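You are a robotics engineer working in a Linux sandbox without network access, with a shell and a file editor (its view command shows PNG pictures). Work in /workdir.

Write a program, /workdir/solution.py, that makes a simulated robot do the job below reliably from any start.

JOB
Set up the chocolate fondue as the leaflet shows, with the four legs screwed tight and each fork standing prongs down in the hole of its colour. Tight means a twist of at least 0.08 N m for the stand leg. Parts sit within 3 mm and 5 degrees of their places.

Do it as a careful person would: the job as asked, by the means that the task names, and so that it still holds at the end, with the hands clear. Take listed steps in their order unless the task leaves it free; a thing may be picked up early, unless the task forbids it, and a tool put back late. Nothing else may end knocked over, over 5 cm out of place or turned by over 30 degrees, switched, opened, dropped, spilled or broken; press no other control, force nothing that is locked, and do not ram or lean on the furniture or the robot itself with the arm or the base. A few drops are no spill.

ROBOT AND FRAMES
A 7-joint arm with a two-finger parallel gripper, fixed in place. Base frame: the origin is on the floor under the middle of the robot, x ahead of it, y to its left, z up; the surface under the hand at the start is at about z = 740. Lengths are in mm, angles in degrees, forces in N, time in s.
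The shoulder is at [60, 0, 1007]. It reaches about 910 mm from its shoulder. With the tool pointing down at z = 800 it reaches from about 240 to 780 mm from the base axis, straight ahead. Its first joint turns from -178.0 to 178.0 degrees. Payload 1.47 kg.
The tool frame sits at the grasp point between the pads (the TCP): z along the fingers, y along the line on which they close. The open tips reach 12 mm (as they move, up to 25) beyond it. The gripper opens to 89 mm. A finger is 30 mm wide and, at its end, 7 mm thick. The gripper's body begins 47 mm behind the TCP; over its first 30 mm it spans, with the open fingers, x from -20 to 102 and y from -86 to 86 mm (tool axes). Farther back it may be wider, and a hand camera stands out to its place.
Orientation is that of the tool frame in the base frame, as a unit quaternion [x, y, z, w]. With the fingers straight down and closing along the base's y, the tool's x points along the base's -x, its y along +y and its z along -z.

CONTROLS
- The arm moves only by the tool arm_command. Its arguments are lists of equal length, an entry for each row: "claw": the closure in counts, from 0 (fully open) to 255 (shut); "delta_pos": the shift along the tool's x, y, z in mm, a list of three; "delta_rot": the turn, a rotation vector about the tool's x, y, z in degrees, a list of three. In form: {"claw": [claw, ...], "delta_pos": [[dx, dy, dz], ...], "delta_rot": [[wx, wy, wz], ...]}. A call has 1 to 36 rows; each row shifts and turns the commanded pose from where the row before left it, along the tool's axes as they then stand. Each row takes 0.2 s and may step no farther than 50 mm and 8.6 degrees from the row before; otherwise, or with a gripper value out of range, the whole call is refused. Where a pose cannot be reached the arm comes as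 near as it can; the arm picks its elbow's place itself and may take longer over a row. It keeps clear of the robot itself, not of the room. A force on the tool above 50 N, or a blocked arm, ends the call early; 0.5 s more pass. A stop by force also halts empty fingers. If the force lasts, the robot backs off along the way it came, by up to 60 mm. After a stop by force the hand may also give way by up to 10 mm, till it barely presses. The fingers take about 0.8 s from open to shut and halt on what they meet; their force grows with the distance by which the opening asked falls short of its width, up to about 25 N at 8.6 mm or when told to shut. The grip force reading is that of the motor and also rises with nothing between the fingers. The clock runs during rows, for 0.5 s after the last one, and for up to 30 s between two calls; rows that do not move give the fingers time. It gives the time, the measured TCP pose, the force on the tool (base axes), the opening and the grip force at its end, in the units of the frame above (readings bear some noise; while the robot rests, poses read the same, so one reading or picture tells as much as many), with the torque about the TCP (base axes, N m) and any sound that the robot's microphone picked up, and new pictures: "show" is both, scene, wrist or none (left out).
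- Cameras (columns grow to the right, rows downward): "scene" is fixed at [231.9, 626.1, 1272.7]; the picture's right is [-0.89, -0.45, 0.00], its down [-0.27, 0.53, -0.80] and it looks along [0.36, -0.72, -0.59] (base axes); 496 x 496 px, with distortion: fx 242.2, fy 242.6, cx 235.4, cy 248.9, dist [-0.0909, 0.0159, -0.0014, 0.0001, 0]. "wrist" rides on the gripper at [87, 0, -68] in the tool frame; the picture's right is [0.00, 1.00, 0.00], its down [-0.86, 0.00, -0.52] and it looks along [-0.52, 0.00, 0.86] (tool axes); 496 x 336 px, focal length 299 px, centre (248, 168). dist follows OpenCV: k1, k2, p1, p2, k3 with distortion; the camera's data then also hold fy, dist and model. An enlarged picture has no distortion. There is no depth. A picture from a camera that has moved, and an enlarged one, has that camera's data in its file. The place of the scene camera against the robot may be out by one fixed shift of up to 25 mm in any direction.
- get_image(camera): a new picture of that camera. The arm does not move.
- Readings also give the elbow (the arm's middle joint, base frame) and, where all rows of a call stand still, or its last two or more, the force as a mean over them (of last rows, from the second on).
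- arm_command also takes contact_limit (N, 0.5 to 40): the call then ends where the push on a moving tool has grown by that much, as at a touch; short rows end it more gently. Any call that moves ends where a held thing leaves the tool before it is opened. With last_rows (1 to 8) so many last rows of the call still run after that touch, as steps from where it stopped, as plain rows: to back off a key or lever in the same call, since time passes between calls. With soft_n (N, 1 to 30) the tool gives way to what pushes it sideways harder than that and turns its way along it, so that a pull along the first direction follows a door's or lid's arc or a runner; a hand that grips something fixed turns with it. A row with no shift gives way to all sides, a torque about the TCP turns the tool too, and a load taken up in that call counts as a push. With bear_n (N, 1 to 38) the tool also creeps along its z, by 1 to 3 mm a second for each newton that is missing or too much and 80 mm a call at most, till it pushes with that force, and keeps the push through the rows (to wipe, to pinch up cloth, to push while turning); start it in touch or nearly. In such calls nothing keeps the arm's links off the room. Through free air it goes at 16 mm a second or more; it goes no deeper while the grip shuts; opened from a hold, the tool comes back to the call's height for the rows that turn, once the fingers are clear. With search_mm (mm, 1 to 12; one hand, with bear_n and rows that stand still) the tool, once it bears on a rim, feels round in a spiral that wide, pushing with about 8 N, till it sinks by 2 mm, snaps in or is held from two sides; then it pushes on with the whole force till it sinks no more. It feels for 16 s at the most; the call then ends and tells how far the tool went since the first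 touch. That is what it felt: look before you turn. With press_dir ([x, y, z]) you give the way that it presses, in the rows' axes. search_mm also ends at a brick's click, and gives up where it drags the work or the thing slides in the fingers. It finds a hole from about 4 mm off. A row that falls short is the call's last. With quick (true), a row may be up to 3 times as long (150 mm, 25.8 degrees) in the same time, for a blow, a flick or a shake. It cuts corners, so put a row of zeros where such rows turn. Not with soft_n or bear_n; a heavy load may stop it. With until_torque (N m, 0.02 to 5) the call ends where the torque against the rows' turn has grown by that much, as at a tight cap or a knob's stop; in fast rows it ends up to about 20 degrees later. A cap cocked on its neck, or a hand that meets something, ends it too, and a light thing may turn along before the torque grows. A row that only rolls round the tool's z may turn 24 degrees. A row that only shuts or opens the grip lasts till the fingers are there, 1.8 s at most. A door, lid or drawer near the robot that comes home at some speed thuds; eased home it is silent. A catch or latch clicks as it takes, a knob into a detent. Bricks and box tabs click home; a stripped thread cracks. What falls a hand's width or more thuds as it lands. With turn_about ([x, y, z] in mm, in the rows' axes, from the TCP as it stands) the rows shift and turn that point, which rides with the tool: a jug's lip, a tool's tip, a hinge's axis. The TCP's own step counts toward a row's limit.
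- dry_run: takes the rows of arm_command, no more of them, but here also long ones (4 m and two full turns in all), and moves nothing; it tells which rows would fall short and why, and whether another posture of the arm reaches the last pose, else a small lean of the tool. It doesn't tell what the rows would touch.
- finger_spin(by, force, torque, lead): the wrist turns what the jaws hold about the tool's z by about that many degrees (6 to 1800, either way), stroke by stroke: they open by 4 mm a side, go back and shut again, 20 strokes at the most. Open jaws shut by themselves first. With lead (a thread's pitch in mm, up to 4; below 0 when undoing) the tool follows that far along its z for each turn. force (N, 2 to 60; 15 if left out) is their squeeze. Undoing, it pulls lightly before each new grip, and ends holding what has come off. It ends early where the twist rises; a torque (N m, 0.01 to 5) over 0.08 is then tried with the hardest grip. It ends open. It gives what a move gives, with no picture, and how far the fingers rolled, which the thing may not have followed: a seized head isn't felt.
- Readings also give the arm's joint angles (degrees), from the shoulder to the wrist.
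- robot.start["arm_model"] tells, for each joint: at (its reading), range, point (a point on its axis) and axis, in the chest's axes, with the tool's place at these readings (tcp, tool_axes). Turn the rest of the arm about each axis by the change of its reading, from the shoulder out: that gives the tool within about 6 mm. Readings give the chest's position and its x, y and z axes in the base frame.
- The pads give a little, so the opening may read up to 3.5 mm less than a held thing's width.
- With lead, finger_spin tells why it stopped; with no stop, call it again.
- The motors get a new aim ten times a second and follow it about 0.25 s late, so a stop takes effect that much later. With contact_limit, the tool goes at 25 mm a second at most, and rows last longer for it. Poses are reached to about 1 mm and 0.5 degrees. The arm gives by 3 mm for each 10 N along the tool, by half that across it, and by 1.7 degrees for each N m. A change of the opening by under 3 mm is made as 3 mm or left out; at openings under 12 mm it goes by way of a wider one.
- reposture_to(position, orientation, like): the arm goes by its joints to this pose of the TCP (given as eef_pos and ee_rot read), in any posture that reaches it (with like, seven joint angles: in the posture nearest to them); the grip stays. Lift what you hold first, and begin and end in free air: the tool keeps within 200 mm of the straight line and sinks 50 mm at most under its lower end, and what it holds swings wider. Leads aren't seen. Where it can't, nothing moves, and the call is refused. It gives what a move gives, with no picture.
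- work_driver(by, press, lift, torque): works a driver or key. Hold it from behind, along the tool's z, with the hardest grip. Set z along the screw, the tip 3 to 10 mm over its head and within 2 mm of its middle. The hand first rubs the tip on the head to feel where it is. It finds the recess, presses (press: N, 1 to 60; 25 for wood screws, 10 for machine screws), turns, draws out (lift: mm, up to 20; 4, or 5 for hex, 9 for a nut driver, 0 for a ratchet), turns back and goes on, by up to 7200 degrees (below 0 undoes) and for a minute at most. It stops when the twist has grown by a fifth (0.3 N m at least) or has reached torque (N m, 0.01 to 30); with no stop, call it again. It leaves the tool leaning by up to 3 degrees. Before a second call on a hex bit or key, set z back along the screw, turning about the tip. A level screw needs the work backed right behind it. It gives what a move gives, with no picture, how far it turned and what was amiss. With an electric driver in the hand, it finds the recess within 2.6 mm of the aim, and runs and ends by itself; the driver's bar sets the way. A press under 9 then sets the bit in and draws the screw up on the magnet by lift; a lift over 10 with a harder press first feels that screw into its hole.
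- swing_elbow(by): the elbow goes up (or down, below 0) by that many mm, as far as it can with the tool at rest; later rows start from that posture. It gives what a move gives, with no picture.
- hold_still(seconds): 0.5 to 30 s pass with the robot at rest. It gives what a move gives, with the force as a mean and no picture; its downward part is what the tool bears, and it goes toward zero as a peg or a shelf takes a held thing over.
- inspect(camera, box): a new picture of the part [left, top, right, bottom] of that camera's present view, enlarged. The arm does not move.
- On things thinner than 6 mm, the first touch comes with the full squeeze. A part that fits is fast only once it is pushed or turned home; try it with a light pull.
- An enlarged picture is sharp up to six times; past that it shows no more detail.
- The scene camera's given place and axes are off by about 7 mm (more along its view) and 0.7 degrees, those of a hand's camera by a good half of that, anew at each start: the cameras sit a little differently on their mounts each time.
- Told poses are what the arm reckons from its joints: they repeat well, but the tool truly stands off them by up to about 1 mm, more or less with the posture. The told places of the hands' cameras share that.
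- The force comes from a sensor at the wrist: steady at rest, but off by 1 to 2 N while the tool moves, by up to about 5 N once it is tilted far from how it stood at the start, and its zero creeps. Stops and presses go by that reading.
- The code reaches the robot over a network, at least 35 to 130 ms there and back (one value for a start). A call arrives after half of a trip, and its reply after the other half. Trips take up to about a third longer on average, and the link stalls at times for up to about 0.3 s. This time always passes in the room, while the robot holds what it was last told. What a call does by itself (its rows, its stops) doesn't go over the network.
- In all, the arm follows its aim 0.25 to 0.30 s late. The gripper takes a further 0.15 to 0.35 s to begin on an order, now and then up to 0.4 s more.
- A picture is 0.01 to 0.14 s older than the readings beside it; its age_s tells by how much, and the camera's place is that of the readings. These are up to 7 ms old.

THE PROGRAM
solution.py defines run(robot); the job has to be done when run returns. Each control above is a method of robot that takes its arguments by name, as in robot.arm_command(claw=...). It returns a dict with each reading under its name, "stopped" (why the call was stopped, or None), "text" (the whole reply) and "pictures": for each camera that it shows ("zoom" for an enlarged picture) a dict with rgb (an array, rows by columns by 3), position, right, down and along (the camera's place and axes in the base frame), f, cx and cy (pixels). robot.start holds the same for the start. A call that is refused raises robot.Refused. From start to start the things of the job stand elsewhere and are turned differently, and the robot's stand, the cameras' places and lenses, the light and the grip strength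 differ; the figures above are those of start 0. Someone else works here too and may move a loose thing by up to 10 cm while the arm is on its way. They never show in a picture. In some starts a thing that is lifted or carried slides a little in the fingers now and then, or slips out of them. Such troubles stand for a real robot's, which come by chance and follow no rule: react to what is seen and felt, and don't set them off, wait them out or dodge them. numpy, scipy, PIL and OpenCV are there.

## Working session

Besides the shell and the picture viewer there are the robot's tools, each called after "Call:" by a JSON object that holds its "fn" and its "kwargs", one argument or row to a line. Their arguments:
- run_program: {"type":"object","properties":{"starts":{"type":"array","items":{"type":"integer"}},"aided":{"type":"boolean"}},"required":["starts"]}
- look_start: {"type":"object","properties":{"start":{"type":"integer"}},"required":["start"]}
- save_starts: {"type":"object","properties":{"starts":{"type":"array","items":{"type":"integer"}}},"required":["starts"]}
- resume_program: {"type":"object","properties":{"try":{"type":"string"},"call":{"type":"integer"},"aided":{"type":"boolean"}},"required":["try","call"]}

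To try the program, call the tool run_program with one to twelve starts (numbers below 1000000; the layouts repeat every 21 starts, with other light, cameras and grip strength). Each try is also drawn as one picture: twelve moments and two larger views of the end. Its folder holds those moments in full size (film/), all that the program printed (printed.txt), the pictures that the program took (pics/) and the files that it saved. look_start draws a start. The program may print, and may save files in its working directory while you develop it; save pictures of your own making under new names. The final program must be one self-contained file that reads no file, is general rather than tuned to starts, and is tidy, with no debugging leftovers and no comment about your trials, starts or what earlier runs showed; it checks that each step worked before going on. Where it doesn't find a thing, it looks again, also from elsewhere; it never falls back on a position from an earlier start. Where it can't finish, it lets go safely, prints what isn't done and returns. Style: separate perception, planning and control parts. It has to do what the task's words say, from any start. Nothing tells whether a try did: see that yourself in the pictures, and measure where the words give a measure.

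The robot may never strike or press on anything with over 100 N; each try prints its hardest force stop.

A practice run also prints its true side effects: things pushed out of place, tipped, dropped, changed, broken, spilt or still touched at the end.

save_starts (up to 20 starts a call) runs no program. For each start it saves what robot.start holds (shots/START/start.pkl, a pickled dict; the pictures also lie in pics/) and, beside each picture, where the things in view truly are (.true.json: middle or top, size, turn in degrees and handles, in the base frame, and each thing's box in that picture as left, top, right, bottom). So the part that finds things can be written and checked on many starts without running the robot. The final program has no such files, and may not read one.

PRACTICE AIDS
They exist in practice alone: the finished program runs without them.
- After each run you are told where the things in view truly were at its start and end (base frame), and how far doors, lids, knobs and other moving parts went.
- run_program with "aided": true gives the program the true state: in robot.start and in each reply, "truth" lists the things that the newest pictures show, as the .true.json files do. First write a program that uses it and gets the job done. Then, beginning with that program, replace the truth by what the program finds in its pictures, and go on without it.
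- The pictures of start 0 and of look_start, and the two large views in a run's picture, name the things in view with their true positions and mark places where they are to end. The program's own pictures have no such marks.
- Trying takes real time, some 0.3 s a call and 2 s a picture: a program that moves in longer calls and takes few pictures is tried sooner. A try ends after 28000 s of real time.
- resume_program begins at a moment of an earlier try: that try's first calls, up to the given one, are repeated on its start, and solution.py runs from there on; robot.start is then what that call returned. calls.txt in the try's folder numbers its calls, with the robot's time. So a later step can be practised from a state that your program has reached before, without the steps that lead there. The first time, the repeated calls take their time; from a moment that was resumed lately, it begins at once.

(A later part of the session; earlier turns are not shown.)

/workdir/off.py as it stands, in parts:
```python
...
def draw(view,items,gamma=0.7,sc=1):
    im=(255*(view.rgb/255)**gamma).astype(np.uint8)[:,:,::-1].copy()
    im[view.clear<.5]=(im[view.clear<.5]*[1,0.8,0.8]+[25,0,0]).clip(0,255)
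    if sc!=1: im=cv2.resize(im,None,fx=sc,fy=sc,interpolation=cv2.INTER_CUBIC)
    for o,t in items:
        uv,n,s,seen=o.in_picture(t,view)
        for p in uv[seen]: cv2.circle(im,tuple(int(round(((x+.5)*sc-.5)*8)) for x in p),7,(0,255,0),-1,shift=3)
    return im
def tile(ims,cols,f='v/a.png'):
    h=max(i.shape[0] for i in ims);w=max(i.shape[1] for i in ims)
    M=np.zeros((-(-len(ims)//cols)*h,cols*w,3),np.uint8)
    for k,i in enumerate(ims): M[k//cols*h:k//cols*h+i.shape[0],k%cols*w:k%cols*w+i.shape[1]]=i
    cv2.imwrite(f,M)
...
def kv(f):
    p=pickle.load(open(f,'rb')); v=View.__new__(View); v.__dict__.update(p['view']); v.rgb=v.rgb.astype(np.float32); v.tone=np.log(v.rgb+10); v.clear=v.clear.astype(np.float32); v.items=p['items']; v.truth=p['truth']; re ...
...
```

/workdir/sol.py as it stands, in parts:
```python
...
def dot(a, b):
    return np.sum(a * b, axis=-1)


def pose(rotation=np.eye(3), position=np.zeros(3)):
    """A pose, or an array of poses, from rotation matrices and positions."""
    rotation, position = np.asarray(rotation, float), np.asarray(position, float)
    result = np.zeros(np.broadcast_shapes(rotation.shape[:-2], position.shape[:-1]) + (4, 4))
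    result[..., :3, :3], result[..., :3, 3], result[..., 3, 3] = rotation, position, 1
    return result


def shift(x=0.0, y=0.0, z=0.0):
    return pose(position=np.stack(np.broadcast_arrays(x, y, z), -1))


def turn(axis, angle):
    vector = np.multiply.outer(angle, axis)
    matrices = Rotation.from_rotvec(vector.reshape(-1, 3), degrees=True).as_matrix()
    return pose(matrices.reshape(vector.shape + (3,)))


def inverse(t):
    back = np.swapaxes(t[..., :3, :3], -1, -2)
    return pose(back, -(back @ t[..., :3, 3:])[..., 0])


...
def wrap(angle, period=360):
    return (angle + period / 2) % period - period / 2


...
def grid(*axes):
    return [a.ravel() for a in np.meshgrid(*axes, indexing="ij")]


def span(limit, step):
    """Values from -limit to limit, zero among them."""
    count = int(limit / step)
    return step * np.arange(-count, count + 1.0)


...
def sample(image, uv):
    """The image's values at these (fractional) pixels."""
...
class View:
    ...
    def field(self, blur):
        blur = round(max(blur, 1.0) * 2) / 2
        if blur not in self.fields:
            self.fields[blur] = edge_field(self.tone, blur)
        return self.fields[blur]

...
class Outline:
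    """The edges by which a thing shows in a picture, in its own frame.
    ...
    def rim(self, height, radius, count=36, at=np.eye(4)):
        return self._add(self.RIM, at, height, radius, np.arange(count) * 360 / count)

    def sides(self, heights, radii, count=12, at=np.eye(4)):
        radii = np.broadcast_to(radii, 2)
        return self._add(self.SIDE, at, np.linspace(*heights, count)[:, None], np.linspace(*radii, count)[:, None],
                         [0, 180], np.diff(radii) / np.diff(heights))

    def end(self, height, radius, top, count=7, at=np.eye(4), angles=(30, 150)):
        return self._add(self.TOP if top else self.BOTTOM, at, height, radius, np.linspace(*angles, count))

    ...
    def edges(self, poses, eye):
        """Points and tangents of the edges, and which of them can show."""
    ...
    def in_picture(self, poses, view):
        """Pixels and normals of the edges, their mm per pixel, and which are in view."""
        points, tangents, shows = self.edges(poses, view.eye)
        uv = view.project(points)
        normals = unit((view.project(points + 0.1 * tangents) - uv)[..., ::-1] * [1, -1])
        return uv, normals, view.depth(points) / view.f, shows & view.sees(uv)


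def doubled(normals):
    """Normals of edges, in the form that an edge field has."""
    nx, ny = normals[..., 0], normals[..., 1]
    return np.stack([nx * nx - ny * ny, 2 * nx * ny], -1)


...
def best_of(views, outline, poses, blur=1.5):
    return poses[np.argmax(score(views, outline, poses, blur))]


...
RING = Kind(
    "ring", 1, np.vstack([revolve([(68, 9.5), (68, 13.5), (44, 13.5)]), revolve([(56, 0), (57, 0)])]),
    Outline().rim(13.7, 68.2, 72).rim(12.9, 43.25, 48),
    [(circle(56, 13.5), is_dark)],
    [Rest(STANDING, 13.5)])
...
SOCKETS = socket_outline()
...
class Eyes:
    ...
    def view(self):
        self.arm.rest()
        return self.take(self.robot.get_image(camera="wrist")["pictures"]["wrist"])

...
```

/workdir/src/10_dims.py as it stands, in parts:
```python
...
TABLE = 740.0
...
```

```bash
cd /workdir && cat off.py sv.py t23.py && grep -n "ring_turn" runs/021_*/log.txt | sed 's/  */ /g' | cut -c1-170
```

```text
import pickle,glob,time,os
from sol import *
np.set_printoptions(precision=2,suppress=True,linewidth=170)
DS=[f'runs/008_start{i}' for i in range(10)]+[f'runs/009_start{i}' for i in range(10,20)]
def loadv(f,mount=None):
    p=pickle.load(open(f,'rb')); return View(p,mount,pose(p['tool'][1],p['tool'][0]),p['width'])
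def truth(d): return pickle.load(open(d+'/truth.pkl','rb'))
def draw(view,items,gamma=0.7,sc=1):
    im=(255*(view.rgb/255)**gamma).astype(np.uint8)[:,:,::-1].copy()
    im[view.clear<.5]=(im[view.clear<.5]*[1,0.8,0.8]+[25,0,0]).clip(0,255)
    if sc!=1: im=cv2.resize(im,None,fx=sc,fy=sc,interpolation=cv2.INTER_CUBIC)
    for o,t in items:
        uv,n,s,seen=o.in_picture(t,view)
        for p in uv[seen]: cv2.circle(im,tuple(int(round(((x+.5)*sc-.5)*8)) for x in p),7,(0,255,0),-1,shift=3)
    return im
def tile(ims,cols,f='v/a.png'):
    h=max(i.shape[0] for i in ims);w=max(i.shape[1] for i in ims)
    M=np.zeros((-(-len(ims)//cols)*h,cols*w,3),np.uint8)
    for k,i in enumerate(ims): M[k//cols*h:k//cols*h+i.shape[0],k%cols*w:k%cols*w+i.shape[1]]=i
    cv2.imwrite(f,M)
def rims(V,c,rr,zz,n=6,thr=0.35):
    out=[]
    H=np.zeros((len(rr),len(zz)))
    for i,r in enumerate(rr):
        o=Outline().rim(0,r,48); P=c@shift(z=zz); tot=0;cnt=0
        for v in V:
            uv,nr,sc,seen=o.in_picture(P,v)
            g=np.sqrt(np.mean((sample(v.tone,uv+nr)-sample(v.tone,uv-nr))**2,-1)); tot=tot+(np.sqrt(g)*seen).sum(-1); cnt=cnt+seen.sum(-1)
        H[i]=tot/np.maximum(cnt,1)
    pk=np.argwhere((H>=cv2.dilate(H,np.ones((7,7)))))
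    pk=sorted(map(tuple,pk),key=lambda p:-H[p])[:n]
    return [(round(float(rr[i]),2),round(float(zz[j]),2),round(float(H[i,j]),2)) for i,j in pk]
KN={k.name:k for k in KINDS}
def kv(f):
    p=pickle.load(open(f,'rb')); v=View.__new__(View); v.__dict__.update(p['view']); v.rgb=v.rgb.astype(np.float32); v.tone=np.log(v.rgb+10); v.clear=v.clear.astype(np.float32); v.items=p['items']; v.truth=p['truth']; return v
def outline_of(n,t): return BOARD_MARKS if n=='board' else KN[n].outline_at(t)
from off import *
import sys
cols,sc=int(sys.argv[1]),float(sys.argv[2]); ims=[]
for f in sys.argv[3:]:
    v=kv(f); im=draw(v,[] if os.environ.get('RAW') else [(outline_of(n,t),t) for n,t in v.items],sc=sc); cv2.putText(im,os.path.basename(f)[1:-4],(2,12),0,.45,(0,255,255)); ims.append(im)
tile(ims,cols)
from off import *
import sys
def load_scene(f):
    d=pickle.load(open(f,'rb')); S=Scene.__new__(Scene); S.__dict__.update(d['scene']); parts=[]
    for q in S.parts:
        p=Part.__new__(Part); p.__dict__.update(q); p.kind=KN[q['kind']]; parts.append(p)
    S.parts=parts; S.failed_grasps=[]; return S
if __name__=='__main__':
  for f in sys.argv[1:]:
    S=load_scene(f)
    for p in S.parts:
        if p.kind in (FORK,LEG): print(p.kind.name,p.middle,'%.0f'%heading(p.at[:3,2]),p.colour,p.placed)
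runs/021_start108/log.txt:151: 554 1238.8 ring_turn 10.5 0.24 v092 T[t ring [ 0.2 -0.9 7. ] y12.0 t0]
runs/021_start108/log.txt:152: 557 1244.8 ring_turn 10.7 0.28 v093 T[t ring [ 0.1 -1.6 7. ] y12.0 t0]
runs/021_start108/log.txt:153: 560 1249.2 ring_turn 10.7 0.23 v094 T[t ring [ 0.2 -1.7 7. ] y12.0 t0]
runs/021_start108/log.txt:154: 564 1259.2 ring_turn 12.6 0.19 v095 T[t ring [ 0.3 -1.2 7. ] y12.0 t0]
runs/021_start108/log.txt:156: 569 1272.2 ring_turn 10.6 0.20 v096 T[t ring [ 0.4 -1.1 7. ] y12.0 t0]
runs/021_start108/log.txt:167: 606 1330.6 ring_turn 21.5 0.30 v103 T[t ring [ 0.7 -0.8 7. ] y20.0 t0]
runs/021_start108/log.txt:168: 609 1336.7 ring_turn 19.4 0.25 v104 T[t ring [ 0.6 -0.7 7. ] y20.0 t0]
runs/021_start108/log.txt:169: 612 1341.0 ring_turn 20.3 0.23 v105 T[t ring [ 0.7 -0.6 7. ] y20.0 t0]
runs/021_start108/log.txt:170: 616 1351.1 ring_turn 20.3 0.23 v106 T[t ring [ 0.7 -0.7 7. ] y20.0 t0]
runs/021_start108/log.txt:171: 619 1354.8 ring_turn 20.8 0.22 v107 T[t ring [ 0.8 -0.7 7. ] y20.0 t0]
runs/021_start108/log.txt:182: 653 1409.6 ring_turn 22.1 0.30 v114 T[t ring [ 0.1 -1.1 7. ] y21.0 t0]
runs/021_start108/log.txt:183: 656 1415.6 ring_turn 19.2 0.24 v115 T[t ring [ 0.4 -1.1 7. ] y21.0 t0]
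runs/021_start108/log.txt:184: 659 1419.9 ring_turn 21.0 0.21 v116 T[t ring [ 0.5 -0.6 7. ] y21.0 t0]
runs/021_start108/log.txt:185: 663 1430.0 ring_turn 20.4 0.21 v117 T[t ring [ 0.7 -1. 7. ] y21.0 t0]
runs/021_start108/log.txt:187: 668 1444.2 ring_turn 20.1 0.22 v118 T[t ring [ 0.7 -0.6 7. ] y21.0 t0]
runs/021_start109/log.txt:179: 624 1431.1 ring_turn -39.2 0.20 v114 T[t ring [-0.5 -0.5 7. ] y-55.0 t0]
runs/021_start109/log.txt:181: 629 1442.8 ring_turn 34.7 0.18 v115 T[t ring [-0.3 3.1 7. ] y-55.0 t0]
runs/021_start109/log.txt:182: 632 1446.6 ring_turn 35.2 0.15 v116 T[t ring [-0.2 3.1 7. ] y-55.0 t0]
runs/021_start109/log.txt:183: 636 1457.0 ring_turn 34.9 0.13 v117 T[t ring [ 0. -0.1 7. ] y-55.0 t0]
runs/021_start109/log.txt:184: 640 1468.5 ring_turn 36.5 0.13 v118 T[t ring [-0.2 -0. 7. ] y-55.0 t0]
runs/021_start109/log.txt:187: 648 1481.8 ring_turn 33.5 0.26 v121 T[t ring [-0.3 -0.3 7. ] y-55.0 t0]
runs/021_start109/log.txt:189: 653 1493.6 ring_turn 34.9 0.21 v122 T[t ring [-0.6 3.4 7. ] y-55.0 t0]
runs/021_start109/log.txt:190: 656 1497.4 ring_turn 36.5 0.16 v123 T[t ring [-0.4 3.2 7. ] y-55.0 t0]
runs/021_start109/log.txt:191: 660 1507.7 ring_turn 33.7 0.13 v124 T[t ring [ 0.1 -0.2 7. ] y-55.0 t0]
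runs/021_start109/log.txt:192: 664 1519.1 ring_turn 33.5 0.14 v125 T[t ring [-0.1 -0.1 7. ] y-55.0 t0]
runs/021_start109/log.txt:195: 672 1532.6 ring_turn 33.6 0.29 v128 T[t ring [-0.5 -0.2 7. ] y-55.0 t0]
runs/021_start109/log.txt:197: 677 1544.2 ring_turn 33.5 0.13 v129 T[t ring [-0.3 3. 7. ] y-55.0 t0]
runs/021_start109/log.txt:198: 680 1548.0 ring_turn 34.1 0.13 v130 T[t ring [-0.3 3.1 7. ] y-55.0 t0]
runs/021_start109/log.txt:199: 684 1558.3 ring_turn 35.8 0.15 v131 T[t ring [ 0. -0.3 7. ] y-55.0 t0]
runs/021_start109/log.txt:200: 688 1569.8 ring_turn 36.1 0.14 v132 T[t ring [-0.3 -0.1 7. ] y-55.0 t0]
runs/021_start109/log.txt:203: 696 1583.4 ring_turn 35.0 0.25 v135 T[t ring [-0.3 -0.5 7. ] y-55.0 t0]
runs/021_start109/log.txt:205: 701 1594.9 ring_turn 36.2 0.13 v136 T[t ring [-0.4 3.3 7. ] y-55.0 t0]
runs/021_start109/log.txt:206: 704 1598.7 ring_turn 36.3 0.14 v137 T[t ring [-0.3 3.2 7. ] y-55.0 t0]
runs/021_start109/log.txt:207: 708 1609.2 ring_turn 34.5 0.14 v138 T[t ring [ 0.1 -0.4 7. ] y-55.0 t0]
runs/021_start109/log.txt:208: 712 1620.6 ring_turn 34.7 0.12 v139 T[t ring [-0.3 3.2 7. ] y-55.0 t0]
runs/021_start109/log.txt:326:1168 2349.1 ring_turn 34.7 0.33 v223 T[t ring [-0.1 3.1 7. ] y-55.0 t0]
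runs/021_start109/log.txt:327:1171 2352.8 ring_turn 34.5 0.23 v224 T[t ring [0. 3.2 7. ] y-55.0 t0]
runs/021_start109/log.txt:328:1175 2363.1 ring_turn 34.1 0.13 v225 T[t ring [0. 3.2 7. ] y-55.0 t0]
runs/021_start109/log.txt:329:1179 2374.6 ring_turn 33.2 0.16 v226 T[t ring [1.1 2.4 7. ] y-55.0 t0]
runs/021_start109/log.txt:330:1183 2387.1 ring_turn 31.5 0.16 v227 T[t ring [1. 2.2 7. ] y-55.0 t0]
runs/021_start112/log.txt:139: 525 1272.4 ring_turn 0.5 0.33 v083 T[t ring [-2. 1.2 7. ] y180.0 t0]
runs/021_start112/log.txt:140: 528 1278.8 ring_turn 28.0 -0.01 v084 T[t ring [-1.9 1.2 7. ] y180.0 t0]
runs/021_start112/log.txt:141: 531 1282.7 ring_turn -41.5 0.02 v085 T[t ring [-2. 1.2 7. ] y180.0 t0]
runs/021_start112/log.txt:142: 534 1291.3 ring_turn -39.7 0.03 v086 T[t ring [-2.1 1. 7. ] y180.0 t0]
runs/021_start112/log.txt:143: 538 1301.8 ring_turn -40.2 0.01 v087 T[t ring [-2. 1. 7.] y180.0 t0]
runs/021_start112/log.txt:146: 546 1314.8 ring_turn 0.5 0.33 v090 T[t ring [-2.1 0.6 7. ] y180.0 t0]
runs/021_start112/log.txt:147: 549 1321.1 ring_turn 1.5 0.16 v091 T[t ring [-2.1 0.6 7. ] y180.0 t0]
runs/021_start112/log.txt:149: 554 1331.2 ring_turn -39.9 0.03 v092 T[t ring [-2.1 0.7 7. ] y180.0 t0]
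runs/021_start112/log.txt:150: 557 1339.8 ring_turn -1.6 0.16 v093 T[t ring [-2.1 0.5 7. ] y180.0 t0]
runs/021_start112/log.txt:151: 561 1350.3 ring_turn -1.6 0.13 v094 T[t ring [-2.1 0.5 7. ] y180.0 t0]
runs/021_start112/log.txt:154: 569 1363.2 ring_turn 1.3 0.34 v097 T[t ring [-2.4 0.6 7. ] y180.0 t0]
runs/021_start112/log.txt:155: 572 1369.6 ring_turn 1.4 0.19 v098 T[t ring [-2.4 0.6 7. ] y180.0 t0]
runs/021_start112/log.txt:156: 575 1373.6 ring_turn 33.8 0.07 v099 T[t ring [2.5 2.2 7. ] y180.0 t0]
runs/021_start112/log.txt:157: 578 1382.1 ring_turn 1.2 0.15 v100 T[t ring [-2.1 0.5 7. ] y180.0 t0]
runs/021_start112/log.txt:158: 582 1392.7 ring_turn 30.9 -0.01 v101 T[t ring [-2.1 0.5 7. ] y180.0 t0]
runs/021_start112/log.txt:161: 590 1405.5 ring_turn -1.7 0.25 v104 T[t ring [-2. 1.2 7. ] y180.0 t0]
runs/021_start112/log.txt:162: 593 1411.8 ring_turn 1.0 0.18 v105 T[t ring [-2. 1.2 7. ] y180.0 t0]
runs/021_start112/log.txt:163: 596 1415.7 ring_turn -36.6 -0.00 v106 T[t ring [2.4 2.2 7. ] y180.0 t0]
runs/021_start112/log.txt:164: 599 1424.3 ring_turn -1.7 0.11 v107 T[t ring [-2. 1. 7.] y180.0 t0]
runs/021_start112/log.txt:165: 603 1434.8 ring_turn -39.5 0.03 v108 T[t ring [-2. 1. 7.] y180.0 t0]
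runs/021_start112/log.txt:310:1119 2384.2 ring_turn -0.8 0.26 v200 T[t ring [1.4 5.1 7. ] y180.0 t0]
runs/021_start112/log.txt:311:1122 2391.1 ring_turn -35.5 0.03 v201 T[t ring [-2.7 0.5 7. ] y180.0 t0]
runs/021_start112/log.txt:312:1125 2399.1 ring_turn 39.0 0.06 v202 T[t ring [2.3 2.3 7. ] y180.0 t0]
runs/021_start112/log.txt:313:1128 2403.1 ring_turn -41.0 0.04 v203 T[t ring [2.2 2.2 7. ] y180.0 t0]
runs/021_start112/log.txt:314:1132 2414.8 ring_turn -35.5 0.02 v204 T[t ring [-2.2 0.3 7. ] y180.0 t0]
runs/021_start112/log.txt:317:1140 2427.7 ring_turn -0.6 0.28 v207 T[t ring [1.2 5.3 7. ] y180.0 t0]
runs/021_start112/log.txt:318:1143 2434.7 ring_turn -35.0 0.02 v208 T[t ring [-2.3 0.3 7. ] y180.0 t0]
runs/021_start112/log.txt:319:1146 2442.6 ring_turn -37.0 0.07 v209 T[t ring [-2.3 0.3 7. ] y180.0 t0]
runs/021_start112/log.txt:320:1149 2446.6 ring_turn 32.2 0.02 v210 T[t ring [2.4 2. 7. ] y180.0 t0]
runs/021_start112/log.txt:321:1153 2458.4 ring_turn -35.5 0.04 v211 T[t ring [-2.2 0.3 7. ] y180.0 t0]
runs/021_start112/log.txt:324:1161 2471.2 ring_turn 0.4 0.25 v214 T[t ring [0.9 4.3 7. ] y180.0 t0]
runs/021_start112/log.txt:325:1164 2477.9 ring_turn -35.6 0.04 v215 T[t ring [-2.3 0.2 7. ] y180.0 t0]
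runs/021_start112/log.txt:326:1167 2485.8 ring_turn 39.5 0.03 v216 T[t ring [2.3 2.3 7. ] y180.0 t0]
runs/021_start112/log.txt:327:1170 2489.8 ring_turn -38.2 0.01 v217 T[t ring [2.1 1.8 7. ] y180.0 t0]
runs/021_start112/log.txt:328:1174 2501.4 ring_turn -35.9 0.05 v218 T[t ring [-1.9 -0.1 7. ] y180.0 t0]
runs/021_start112/log.txt:331:1182 2514.2 ring_turn 1.0 0.27 v221 T[t ring [0.5 4.7 7. ] y180.0 t0]
runs/021_start112/log.txt:333:1187 2525.5 ring_turn -16.5 0.01 v222 T[t ring [-2.3 0.8 7. ] y180.0 t0]
runs/021_start112/log.txt:334:1190 2533.5 ring_turn -38.7 0.03 v223 T[t ring [2.5 2.2 7. ] y180.0 t0]
runs/021_start112/log.txt:335:1193 2537.5 ring_turn 24.7 -0.03 v224 T[t ring [1.3 0.8 7. ] y180.0 t0]
runs/021_start112/log.txt:336:1197 2549.0 ring_turn -37.4 0.04 v225 T[t ring [-2.1 0.5 7. ] y180.0 t0]
runs/021_start113/log.txt:136: 503 1217.6 ring_turn -36.4 0.43 v078 T[t ring [ 1.3 -1.3 7. ] y-37.0 t0]
runs/021_start113/log.txt:137: 506 1224.8 ring_turn -37.7 0.33 v079 T[t ring [2.7 0.1 7. ] y-37.0 t0]
runs/021_start115/log.txt:149: 574 1269.7 ring_turn -39.1 0.48 v091 T[t ring [0.3 0.4 7. ] y142.0 t0]
runs/021_start115/log.txt:150: 577 1276.7 ring_turn -38.8 0.43 v092 T[t ring [ 0.8 -0. 7. ] y142.0 t0]
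runs/021_start116/log.txt:133: 500 1162.8 ring_turn 43.7 0.54 v077 T[t ring [-1. 0.6 7. ] y-46.0 t0]
runs/021_start116/log.txt:134: 503 1169.8 ring_turn -44.5 0.39 v078 T[t ring [-1.8 0.2 7. ] y-46.0 t0]
runs/021_start116/log.txt:142: 535 1218.4 ring_turn -43.5 0.35 v084 T[t ring [-0.9 0.6 7. ] y-45.0 t0]
runs/021_start116/log.txt:143: 538 1224.4 ring_turn -43.5 0.31 v085 T[t ring [-1.6 0.2 7. ] y-45.0 t0]
runs/021_start118/log.txt:150: 556 1303.1 ring_turn 3.8 0.36 v088 T[t ring [-0.6 -1.3 7. ] y-85.0 t0]
runs/021_start118/log.txt:151: 559 1310.2 ring_turn -21.8 0.05 v089 T[t ring [ 0.7 -0.3 7. ] y-85.0 t0]
runs/021_start118/log.txt:152: 562 1314.0 ring_turn 4.8 0.30 v090 T[t ring [ 0.9 -0.8 7. ] y-85.0 t0]
runs/021_start118/log.txt:153: 566 1324.4 ring_turn 4.6 0.28 v091 T[t ring [ 0.3 -1.2 7. ] y-85.0 t0]
runs/021_start118/log.txt:154: 570 1335.7 ring_turn 3.9 0.28 v092 T[t ring [ 0.6 -1.3 7. ] y-85.0 t0]
runs/021_start119/log.txt:149: 553 1302.8 ring_turn 34.3 0.25 v087 T[t ring [0.6 0.8 7. ] y-55.0 t0]
runs/021_start119/log.txt:150: 556 1310.0 ring_turn -38.4 0.07 v088 T[t ring [0.6 1.2 7. ] y-55.0 t0]
runs/021_start119/log.txt:151: 559 1313.7 ring_turn -15.2 0.06 v089 T[t ring [0.5 1.6 7. ] y-55.0 t0]
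runs/021_start119/log.txt:152: 563 1324.0 ring_turn -12.8 0.03 v090 T[t ring [0.6 1. 7. ] y-55.0 t0]
runs/021_start119/log.txt:153: 566 1327.9 ring_turn -12.5 0.04 v091 T[t ring [0.9 1.2 7. ] y-55.0 t0]
runs/021_start119/log.txt:156: 574 1341.0 ring_turn 35.2 0.26 v094 T[t ring [0.8 0.5 7. ] y-55.0 t0]
runs/021_start119/log.txt:157: 577 1348.2 ring_turn 34.8 0.18 v095 T[t ring [0.6 0.9 7. ] y-55.0 t0]
runs/021_start119/log.txt:158: 580 1352.1 ring_turn -8.4 0.04 v096 T[t ring [0.6 1.5 7. ] y-55.0 t0]
runs/021_start119/log.txt:159: 584 1362.4 ring_turn 34.0 0.18 v097 T[t ring [1. 0.9 7. ] y-55.0 t0]
runs/021_start119/log.txt:160: 587 1366.3 ring_turn 34.1 0.20 v098 T[t ring [1.1 1. 7. ] y-55.0 t0]
runs/021_start120/log.txt:159: 589 1345.4 ring_turn -10.3 0.32 v093 T[t ring [0.6 0.4 7. ] y80.0 t0]
runs/021_start120/log.txt:160: 592 1351.7 ring_turn -25.9 0.14 v094 T[t ring [ 0.2 -0.2 7. ] y80.0 t0]
runs/021_start120/log.txt:161: 595 1359.4 ring_turn -10.8 0.27 v095 T[t ring [ 0.4 -0.3 7. ] y80.0 t0]
runs/021_start120/log.txt:162: 598 1368.2 ring_turn -11.2 0.27 v096 T[t ring [-0.1 -0.3 7. ] y80.0 t0]
runs/021_start120/log.txt:163: 602 1378.9 ring_turn -9.1 0.29 v097 T[t ring [-0.2 -0.4 7. ] y80.0 t0]
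```

```bash
cd /workdir && cat > t37.py <<'E'
from off import *
import sys
ims=[]
for f in sys.argv[1:]:
    v=kv(f); T=[t for t in v.truth if 'ring' in t['name']][0]
    at=shift(*T['centre'][:2],TABLE)@turn(Z,T['yaw'])
    im=draw(v,[] if os.environ.get('RAW') else [(RING.outline,at),(SOCKETS,at)],gamma=0.6); cv2.putText(im,os.path.basename(f)[1:-4],(2,12),0,.45,(0,255,255)); ims.append(im)
tile(ims,3)
E
python3 t37.py runs/021_start112/v08[3-7]_ring.pkl runs/021_start109/v11[4-7]_ring.pkl
```

```text
(no output)
```

View /workdir/v/a.png

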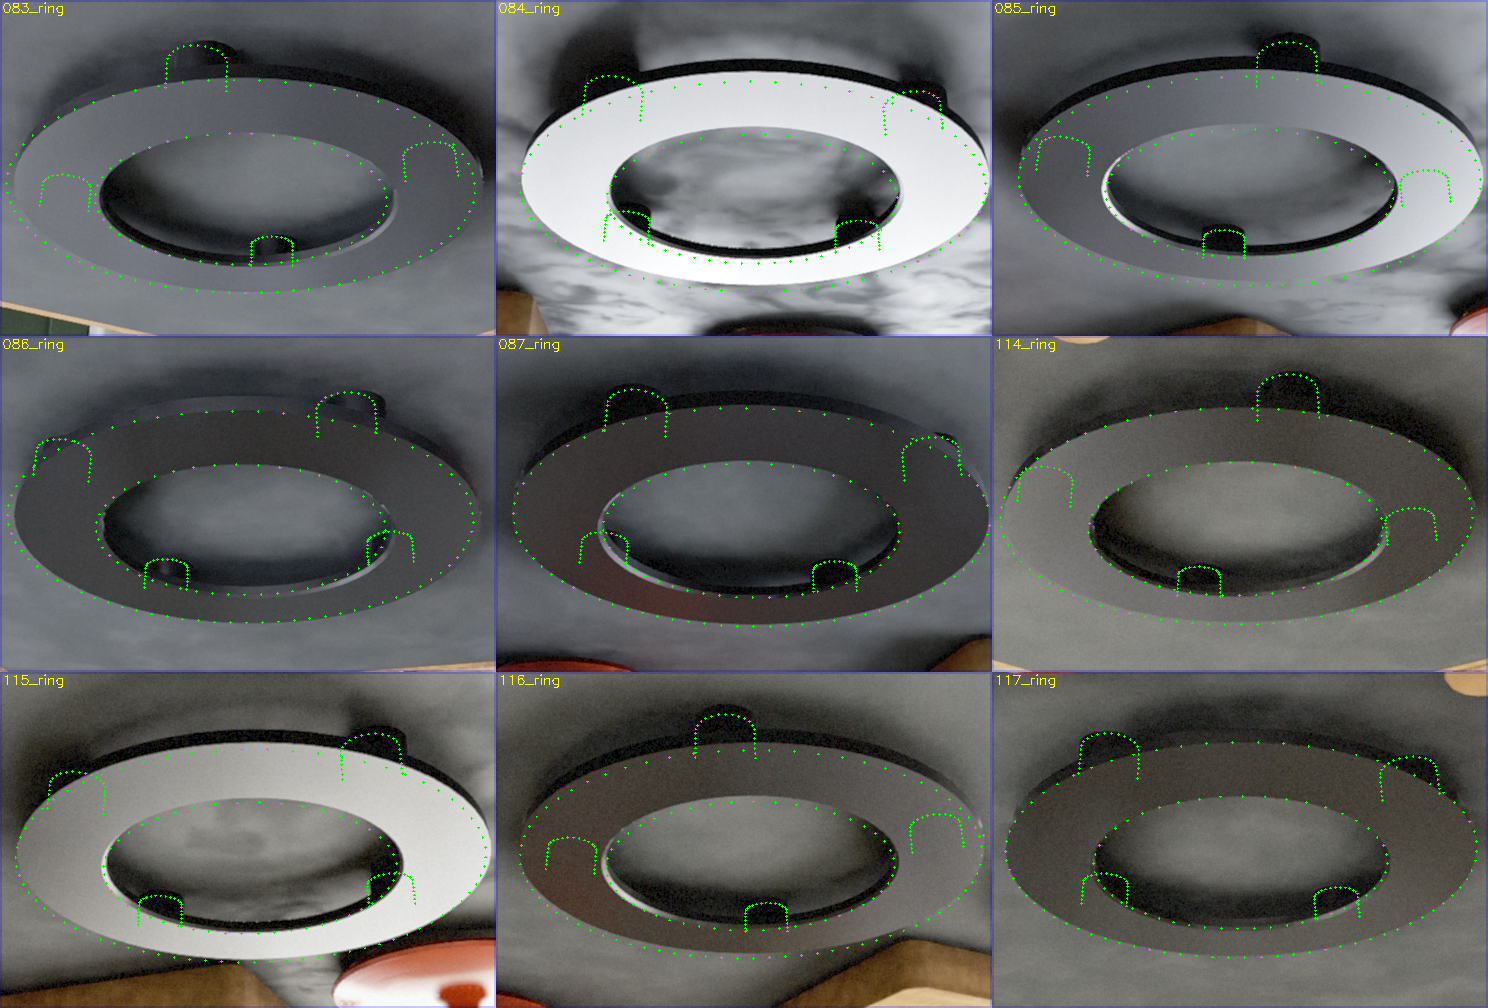

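```bash
cd /workdir && cat > t38.py <<'E'
from off import *
import sys,itertools
RING_FROM_LOW = (Outline().rim(13.6, 68.1, 72).rim(13.2, 43.8, 48).end(9.3, 68.1, False, 24, angles=(20,160)).sides((10, 13), 68.2, 3))
def socket_matches(view, at, yaws):
    across = pose(view.camera[:3, :3], at[:3, 3])
    shifted = lambda limit, step: across @ shift(*grid(span(limit, step), span(limit, step))) @ inverse(across)
    at = best_of([view], RING_FROM_LOW, shifted(4, 0.5) @ at, 0.7)
    poses = (shifted(TOL[0], TOL[1])[:, None] @ at @ turn(Z, yaws))
    uv, normals, scale, seen = SOCKETS.in_picture(poses, view)
    points = SOCKETS.edges(poses, view.eye)[0]
    radii = [np.linalg.norm((points + (view.eye - points) * ((at[2, 3] + height - points[..., 2:]) / (view.eye[2] - points[..., 2:])))[..., :2] - at[:2, 3], axis=-1) for height in (9, 13.5)]
    seen = seen & ((np.minimum(*radii) > 69) | (np.maximum(*radii) < 42.5))
    values = dot(sample(view.field(BL / np.median(scale)), uv), doubled(normals))
    return (np.sum(values * seen, -1) / np.maximum(seen.sum(-1), 20)).max(0), at
BL=float(os.environ.get('BL',0.7)); TOL=eval(os.environ.get('TOL','(0.5,0.5)'))
yaws=np.arange(0,90,0.5); errs=[]; E1=[]
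for d in sorted(glob.glob('runs/0[12]*')):
    fs=sorted(glob.glob(d+'/v*_ring.pkl'))
    if not fs: continue
    groups=[]
    for f in fs:
        n=int(os.path.basename(f)[1:4])
        if groups and n==groups[-1][-1][0]+1: groups[-1].append((n,f))
        else: groups.append([(n,f)])
    for g in groups[:2]:
        tot=0; out=[]
        for i,(n,f) in enumerate(g):
            v=kv(f); T=[t for t in v.truth if 'ring' in t['name']]
            if not T: break
            T=T[0]; at=shift(*v.items[0][1][:2,3],TABLE)
            c,_=socket_matches(v,at,yaws); tot=tot+c
            def summ(c):
                b=np.argmax(c); far=np.abs(wrap(yaws-yaws[b],90))>8
                return wrap(yaws[b]-T['yaw'],90),c[b],c[b]-c[far].max()
            e,s,m=summ(c); e2,s2,m2=summ(tot); E1.append(e)
            out.append('%+.1f/%.2f'%(e,m)+(' (%+.1f/%.2f)'%(e2,m2) if i else ''))
        if out: errs.append(e2); print(d[5:],' '.join(out)) if not os.environ.get('Q') else 0
print('single',np.percentile(np.abs(E1),[50,80,90,95]),'sum',np.percentile(np.abs(errs),[50,80,90,100]))
E
python3 t38.py; for b in 0.5 1.0; do for t in "(0.1,0.5)" "(1,0.5)"; do echo $b $t $(Q=1 BL=$b TOL=$t python3 t38.py) & done; done; wait
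```

```text
013_start4 +0.0/0.36 +0.0/0.49 (+0.0/0.90) -0.5/0.35 (-0.5/1.28)
018_start105 +1.5/0.18 -1.0/0.15 (-1.0/0.37) +0.5/0.39 (+0.5/0.84) +0.0/0.31 (+0.0/1.24) +1.0/0.37 (+0.0/1.62)
021_start108 -0.5/0.10 +0.0/0.38 (-0.5/0.51) +0.5/0.46 (+0.0/1.06) +0.0/0.13 (+0.0/1.25) -0.5/0.27 (+0.0/1.68)
021_start108 +0.0/0.41 +0.0/0.03 (+0.0/0.53) +0.0/0.18 (+0.0/0.72) +0.0/0.36 (+0.0/1.20) +0.0/0.39 (+0.0/1.64)
021_start109 +0.0/0.15 +0.0/0.31 (+0.0/0.51) +0.0/0.15 (+0.0/0.69) +0.0/0.35 (+0.0/1.17) -0.5/0.41 (+0.0/1.71)
021_start109 +0.0/0.26 -0.5/0.32 (+0.0/0.70) +0.0/0.13 (+0.0/0.93) +0.0/0.42 (+0.0/1.41) -0.5/0.43 (+0.0/1.93)
021_start112 -0.5/0.28 -1.0/0.09 (-0.5/0.37) -1.5/0.36 (-1.0/0.84) -0.5/0.45 (-0.5/1.33) -0.5/0.12 (-0.5/1.54)
021_start112 -0.5/0.32 -1.0/0.09 (-0.5/0.49) -1.5/0.36 (-0.5/0.91) -0.5/0.38 (-0.5/1.30) -0.5/0.15 (-0.5/1.65)
021_start113 +0.0/0.43 +0.0/0.52 (+0.0/1.02)
021_start115 +0.0/0.51 +0.0/0.41 (+0.0/0.93)
021_start116 +0.0/0.51 +0.0/0.33 (+0.0/0.93)
021_start116 +0.0/0.16 +0.0/0.32 (+0.0/0.64)
021_start118 -0.5/0.36 -0.5/0.23 (-0.5/0.70) -0.5/0.27 (-0.5/1.12) +0.0/0.34 (-0.5/1.52) +0.0/0.44 (-0.5/2.05)
021_start119 +0.0/0.29 -0.5/0.14 (-0.5/0.52) +40.0/0.12 (-0.5/0.41) -0.5/0.35 (-0.5/0.92) -0.5/0.14 (-0.5/1.20)
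021_start119 +0.0/0.31 -0.5/0.04 (-0.5/0.40) +40.0/0.11 (-0.5/0.32) -0.5/0.21 (-0.5/0.53) -0.5/0.24 (-0.5/0.98)
021_start120 +0.5/0.17 -0.5/0.20 (-0.5/0.41) +0.5/0.41 (-0.5/0.93) +0.5/0.33 (+0.0/1.36) +0.0/0.37 (+0.0/1.85)
single [0.5 0.5 1.  1.5] sum [0.  0.5 0.5 0.5]
0.5 (0.1,0.5) single [1. 2. 2. 2.5] sum [1.25 1.5 1.75 2. ]
1.0 (0.1,0.5) single [ 0.5 15.5 26.75 35.38] sum [0. 0.5 0.75 1. ]
1.0 (1,0.5) single [ 0.5 1. 26. 30.25] sum [0. 0.5 0.5 0.5]
0.5 (1,0.5) single [0.5 0.5 1. 1. ] sum [0. 0.5 0.5 0.5]
```

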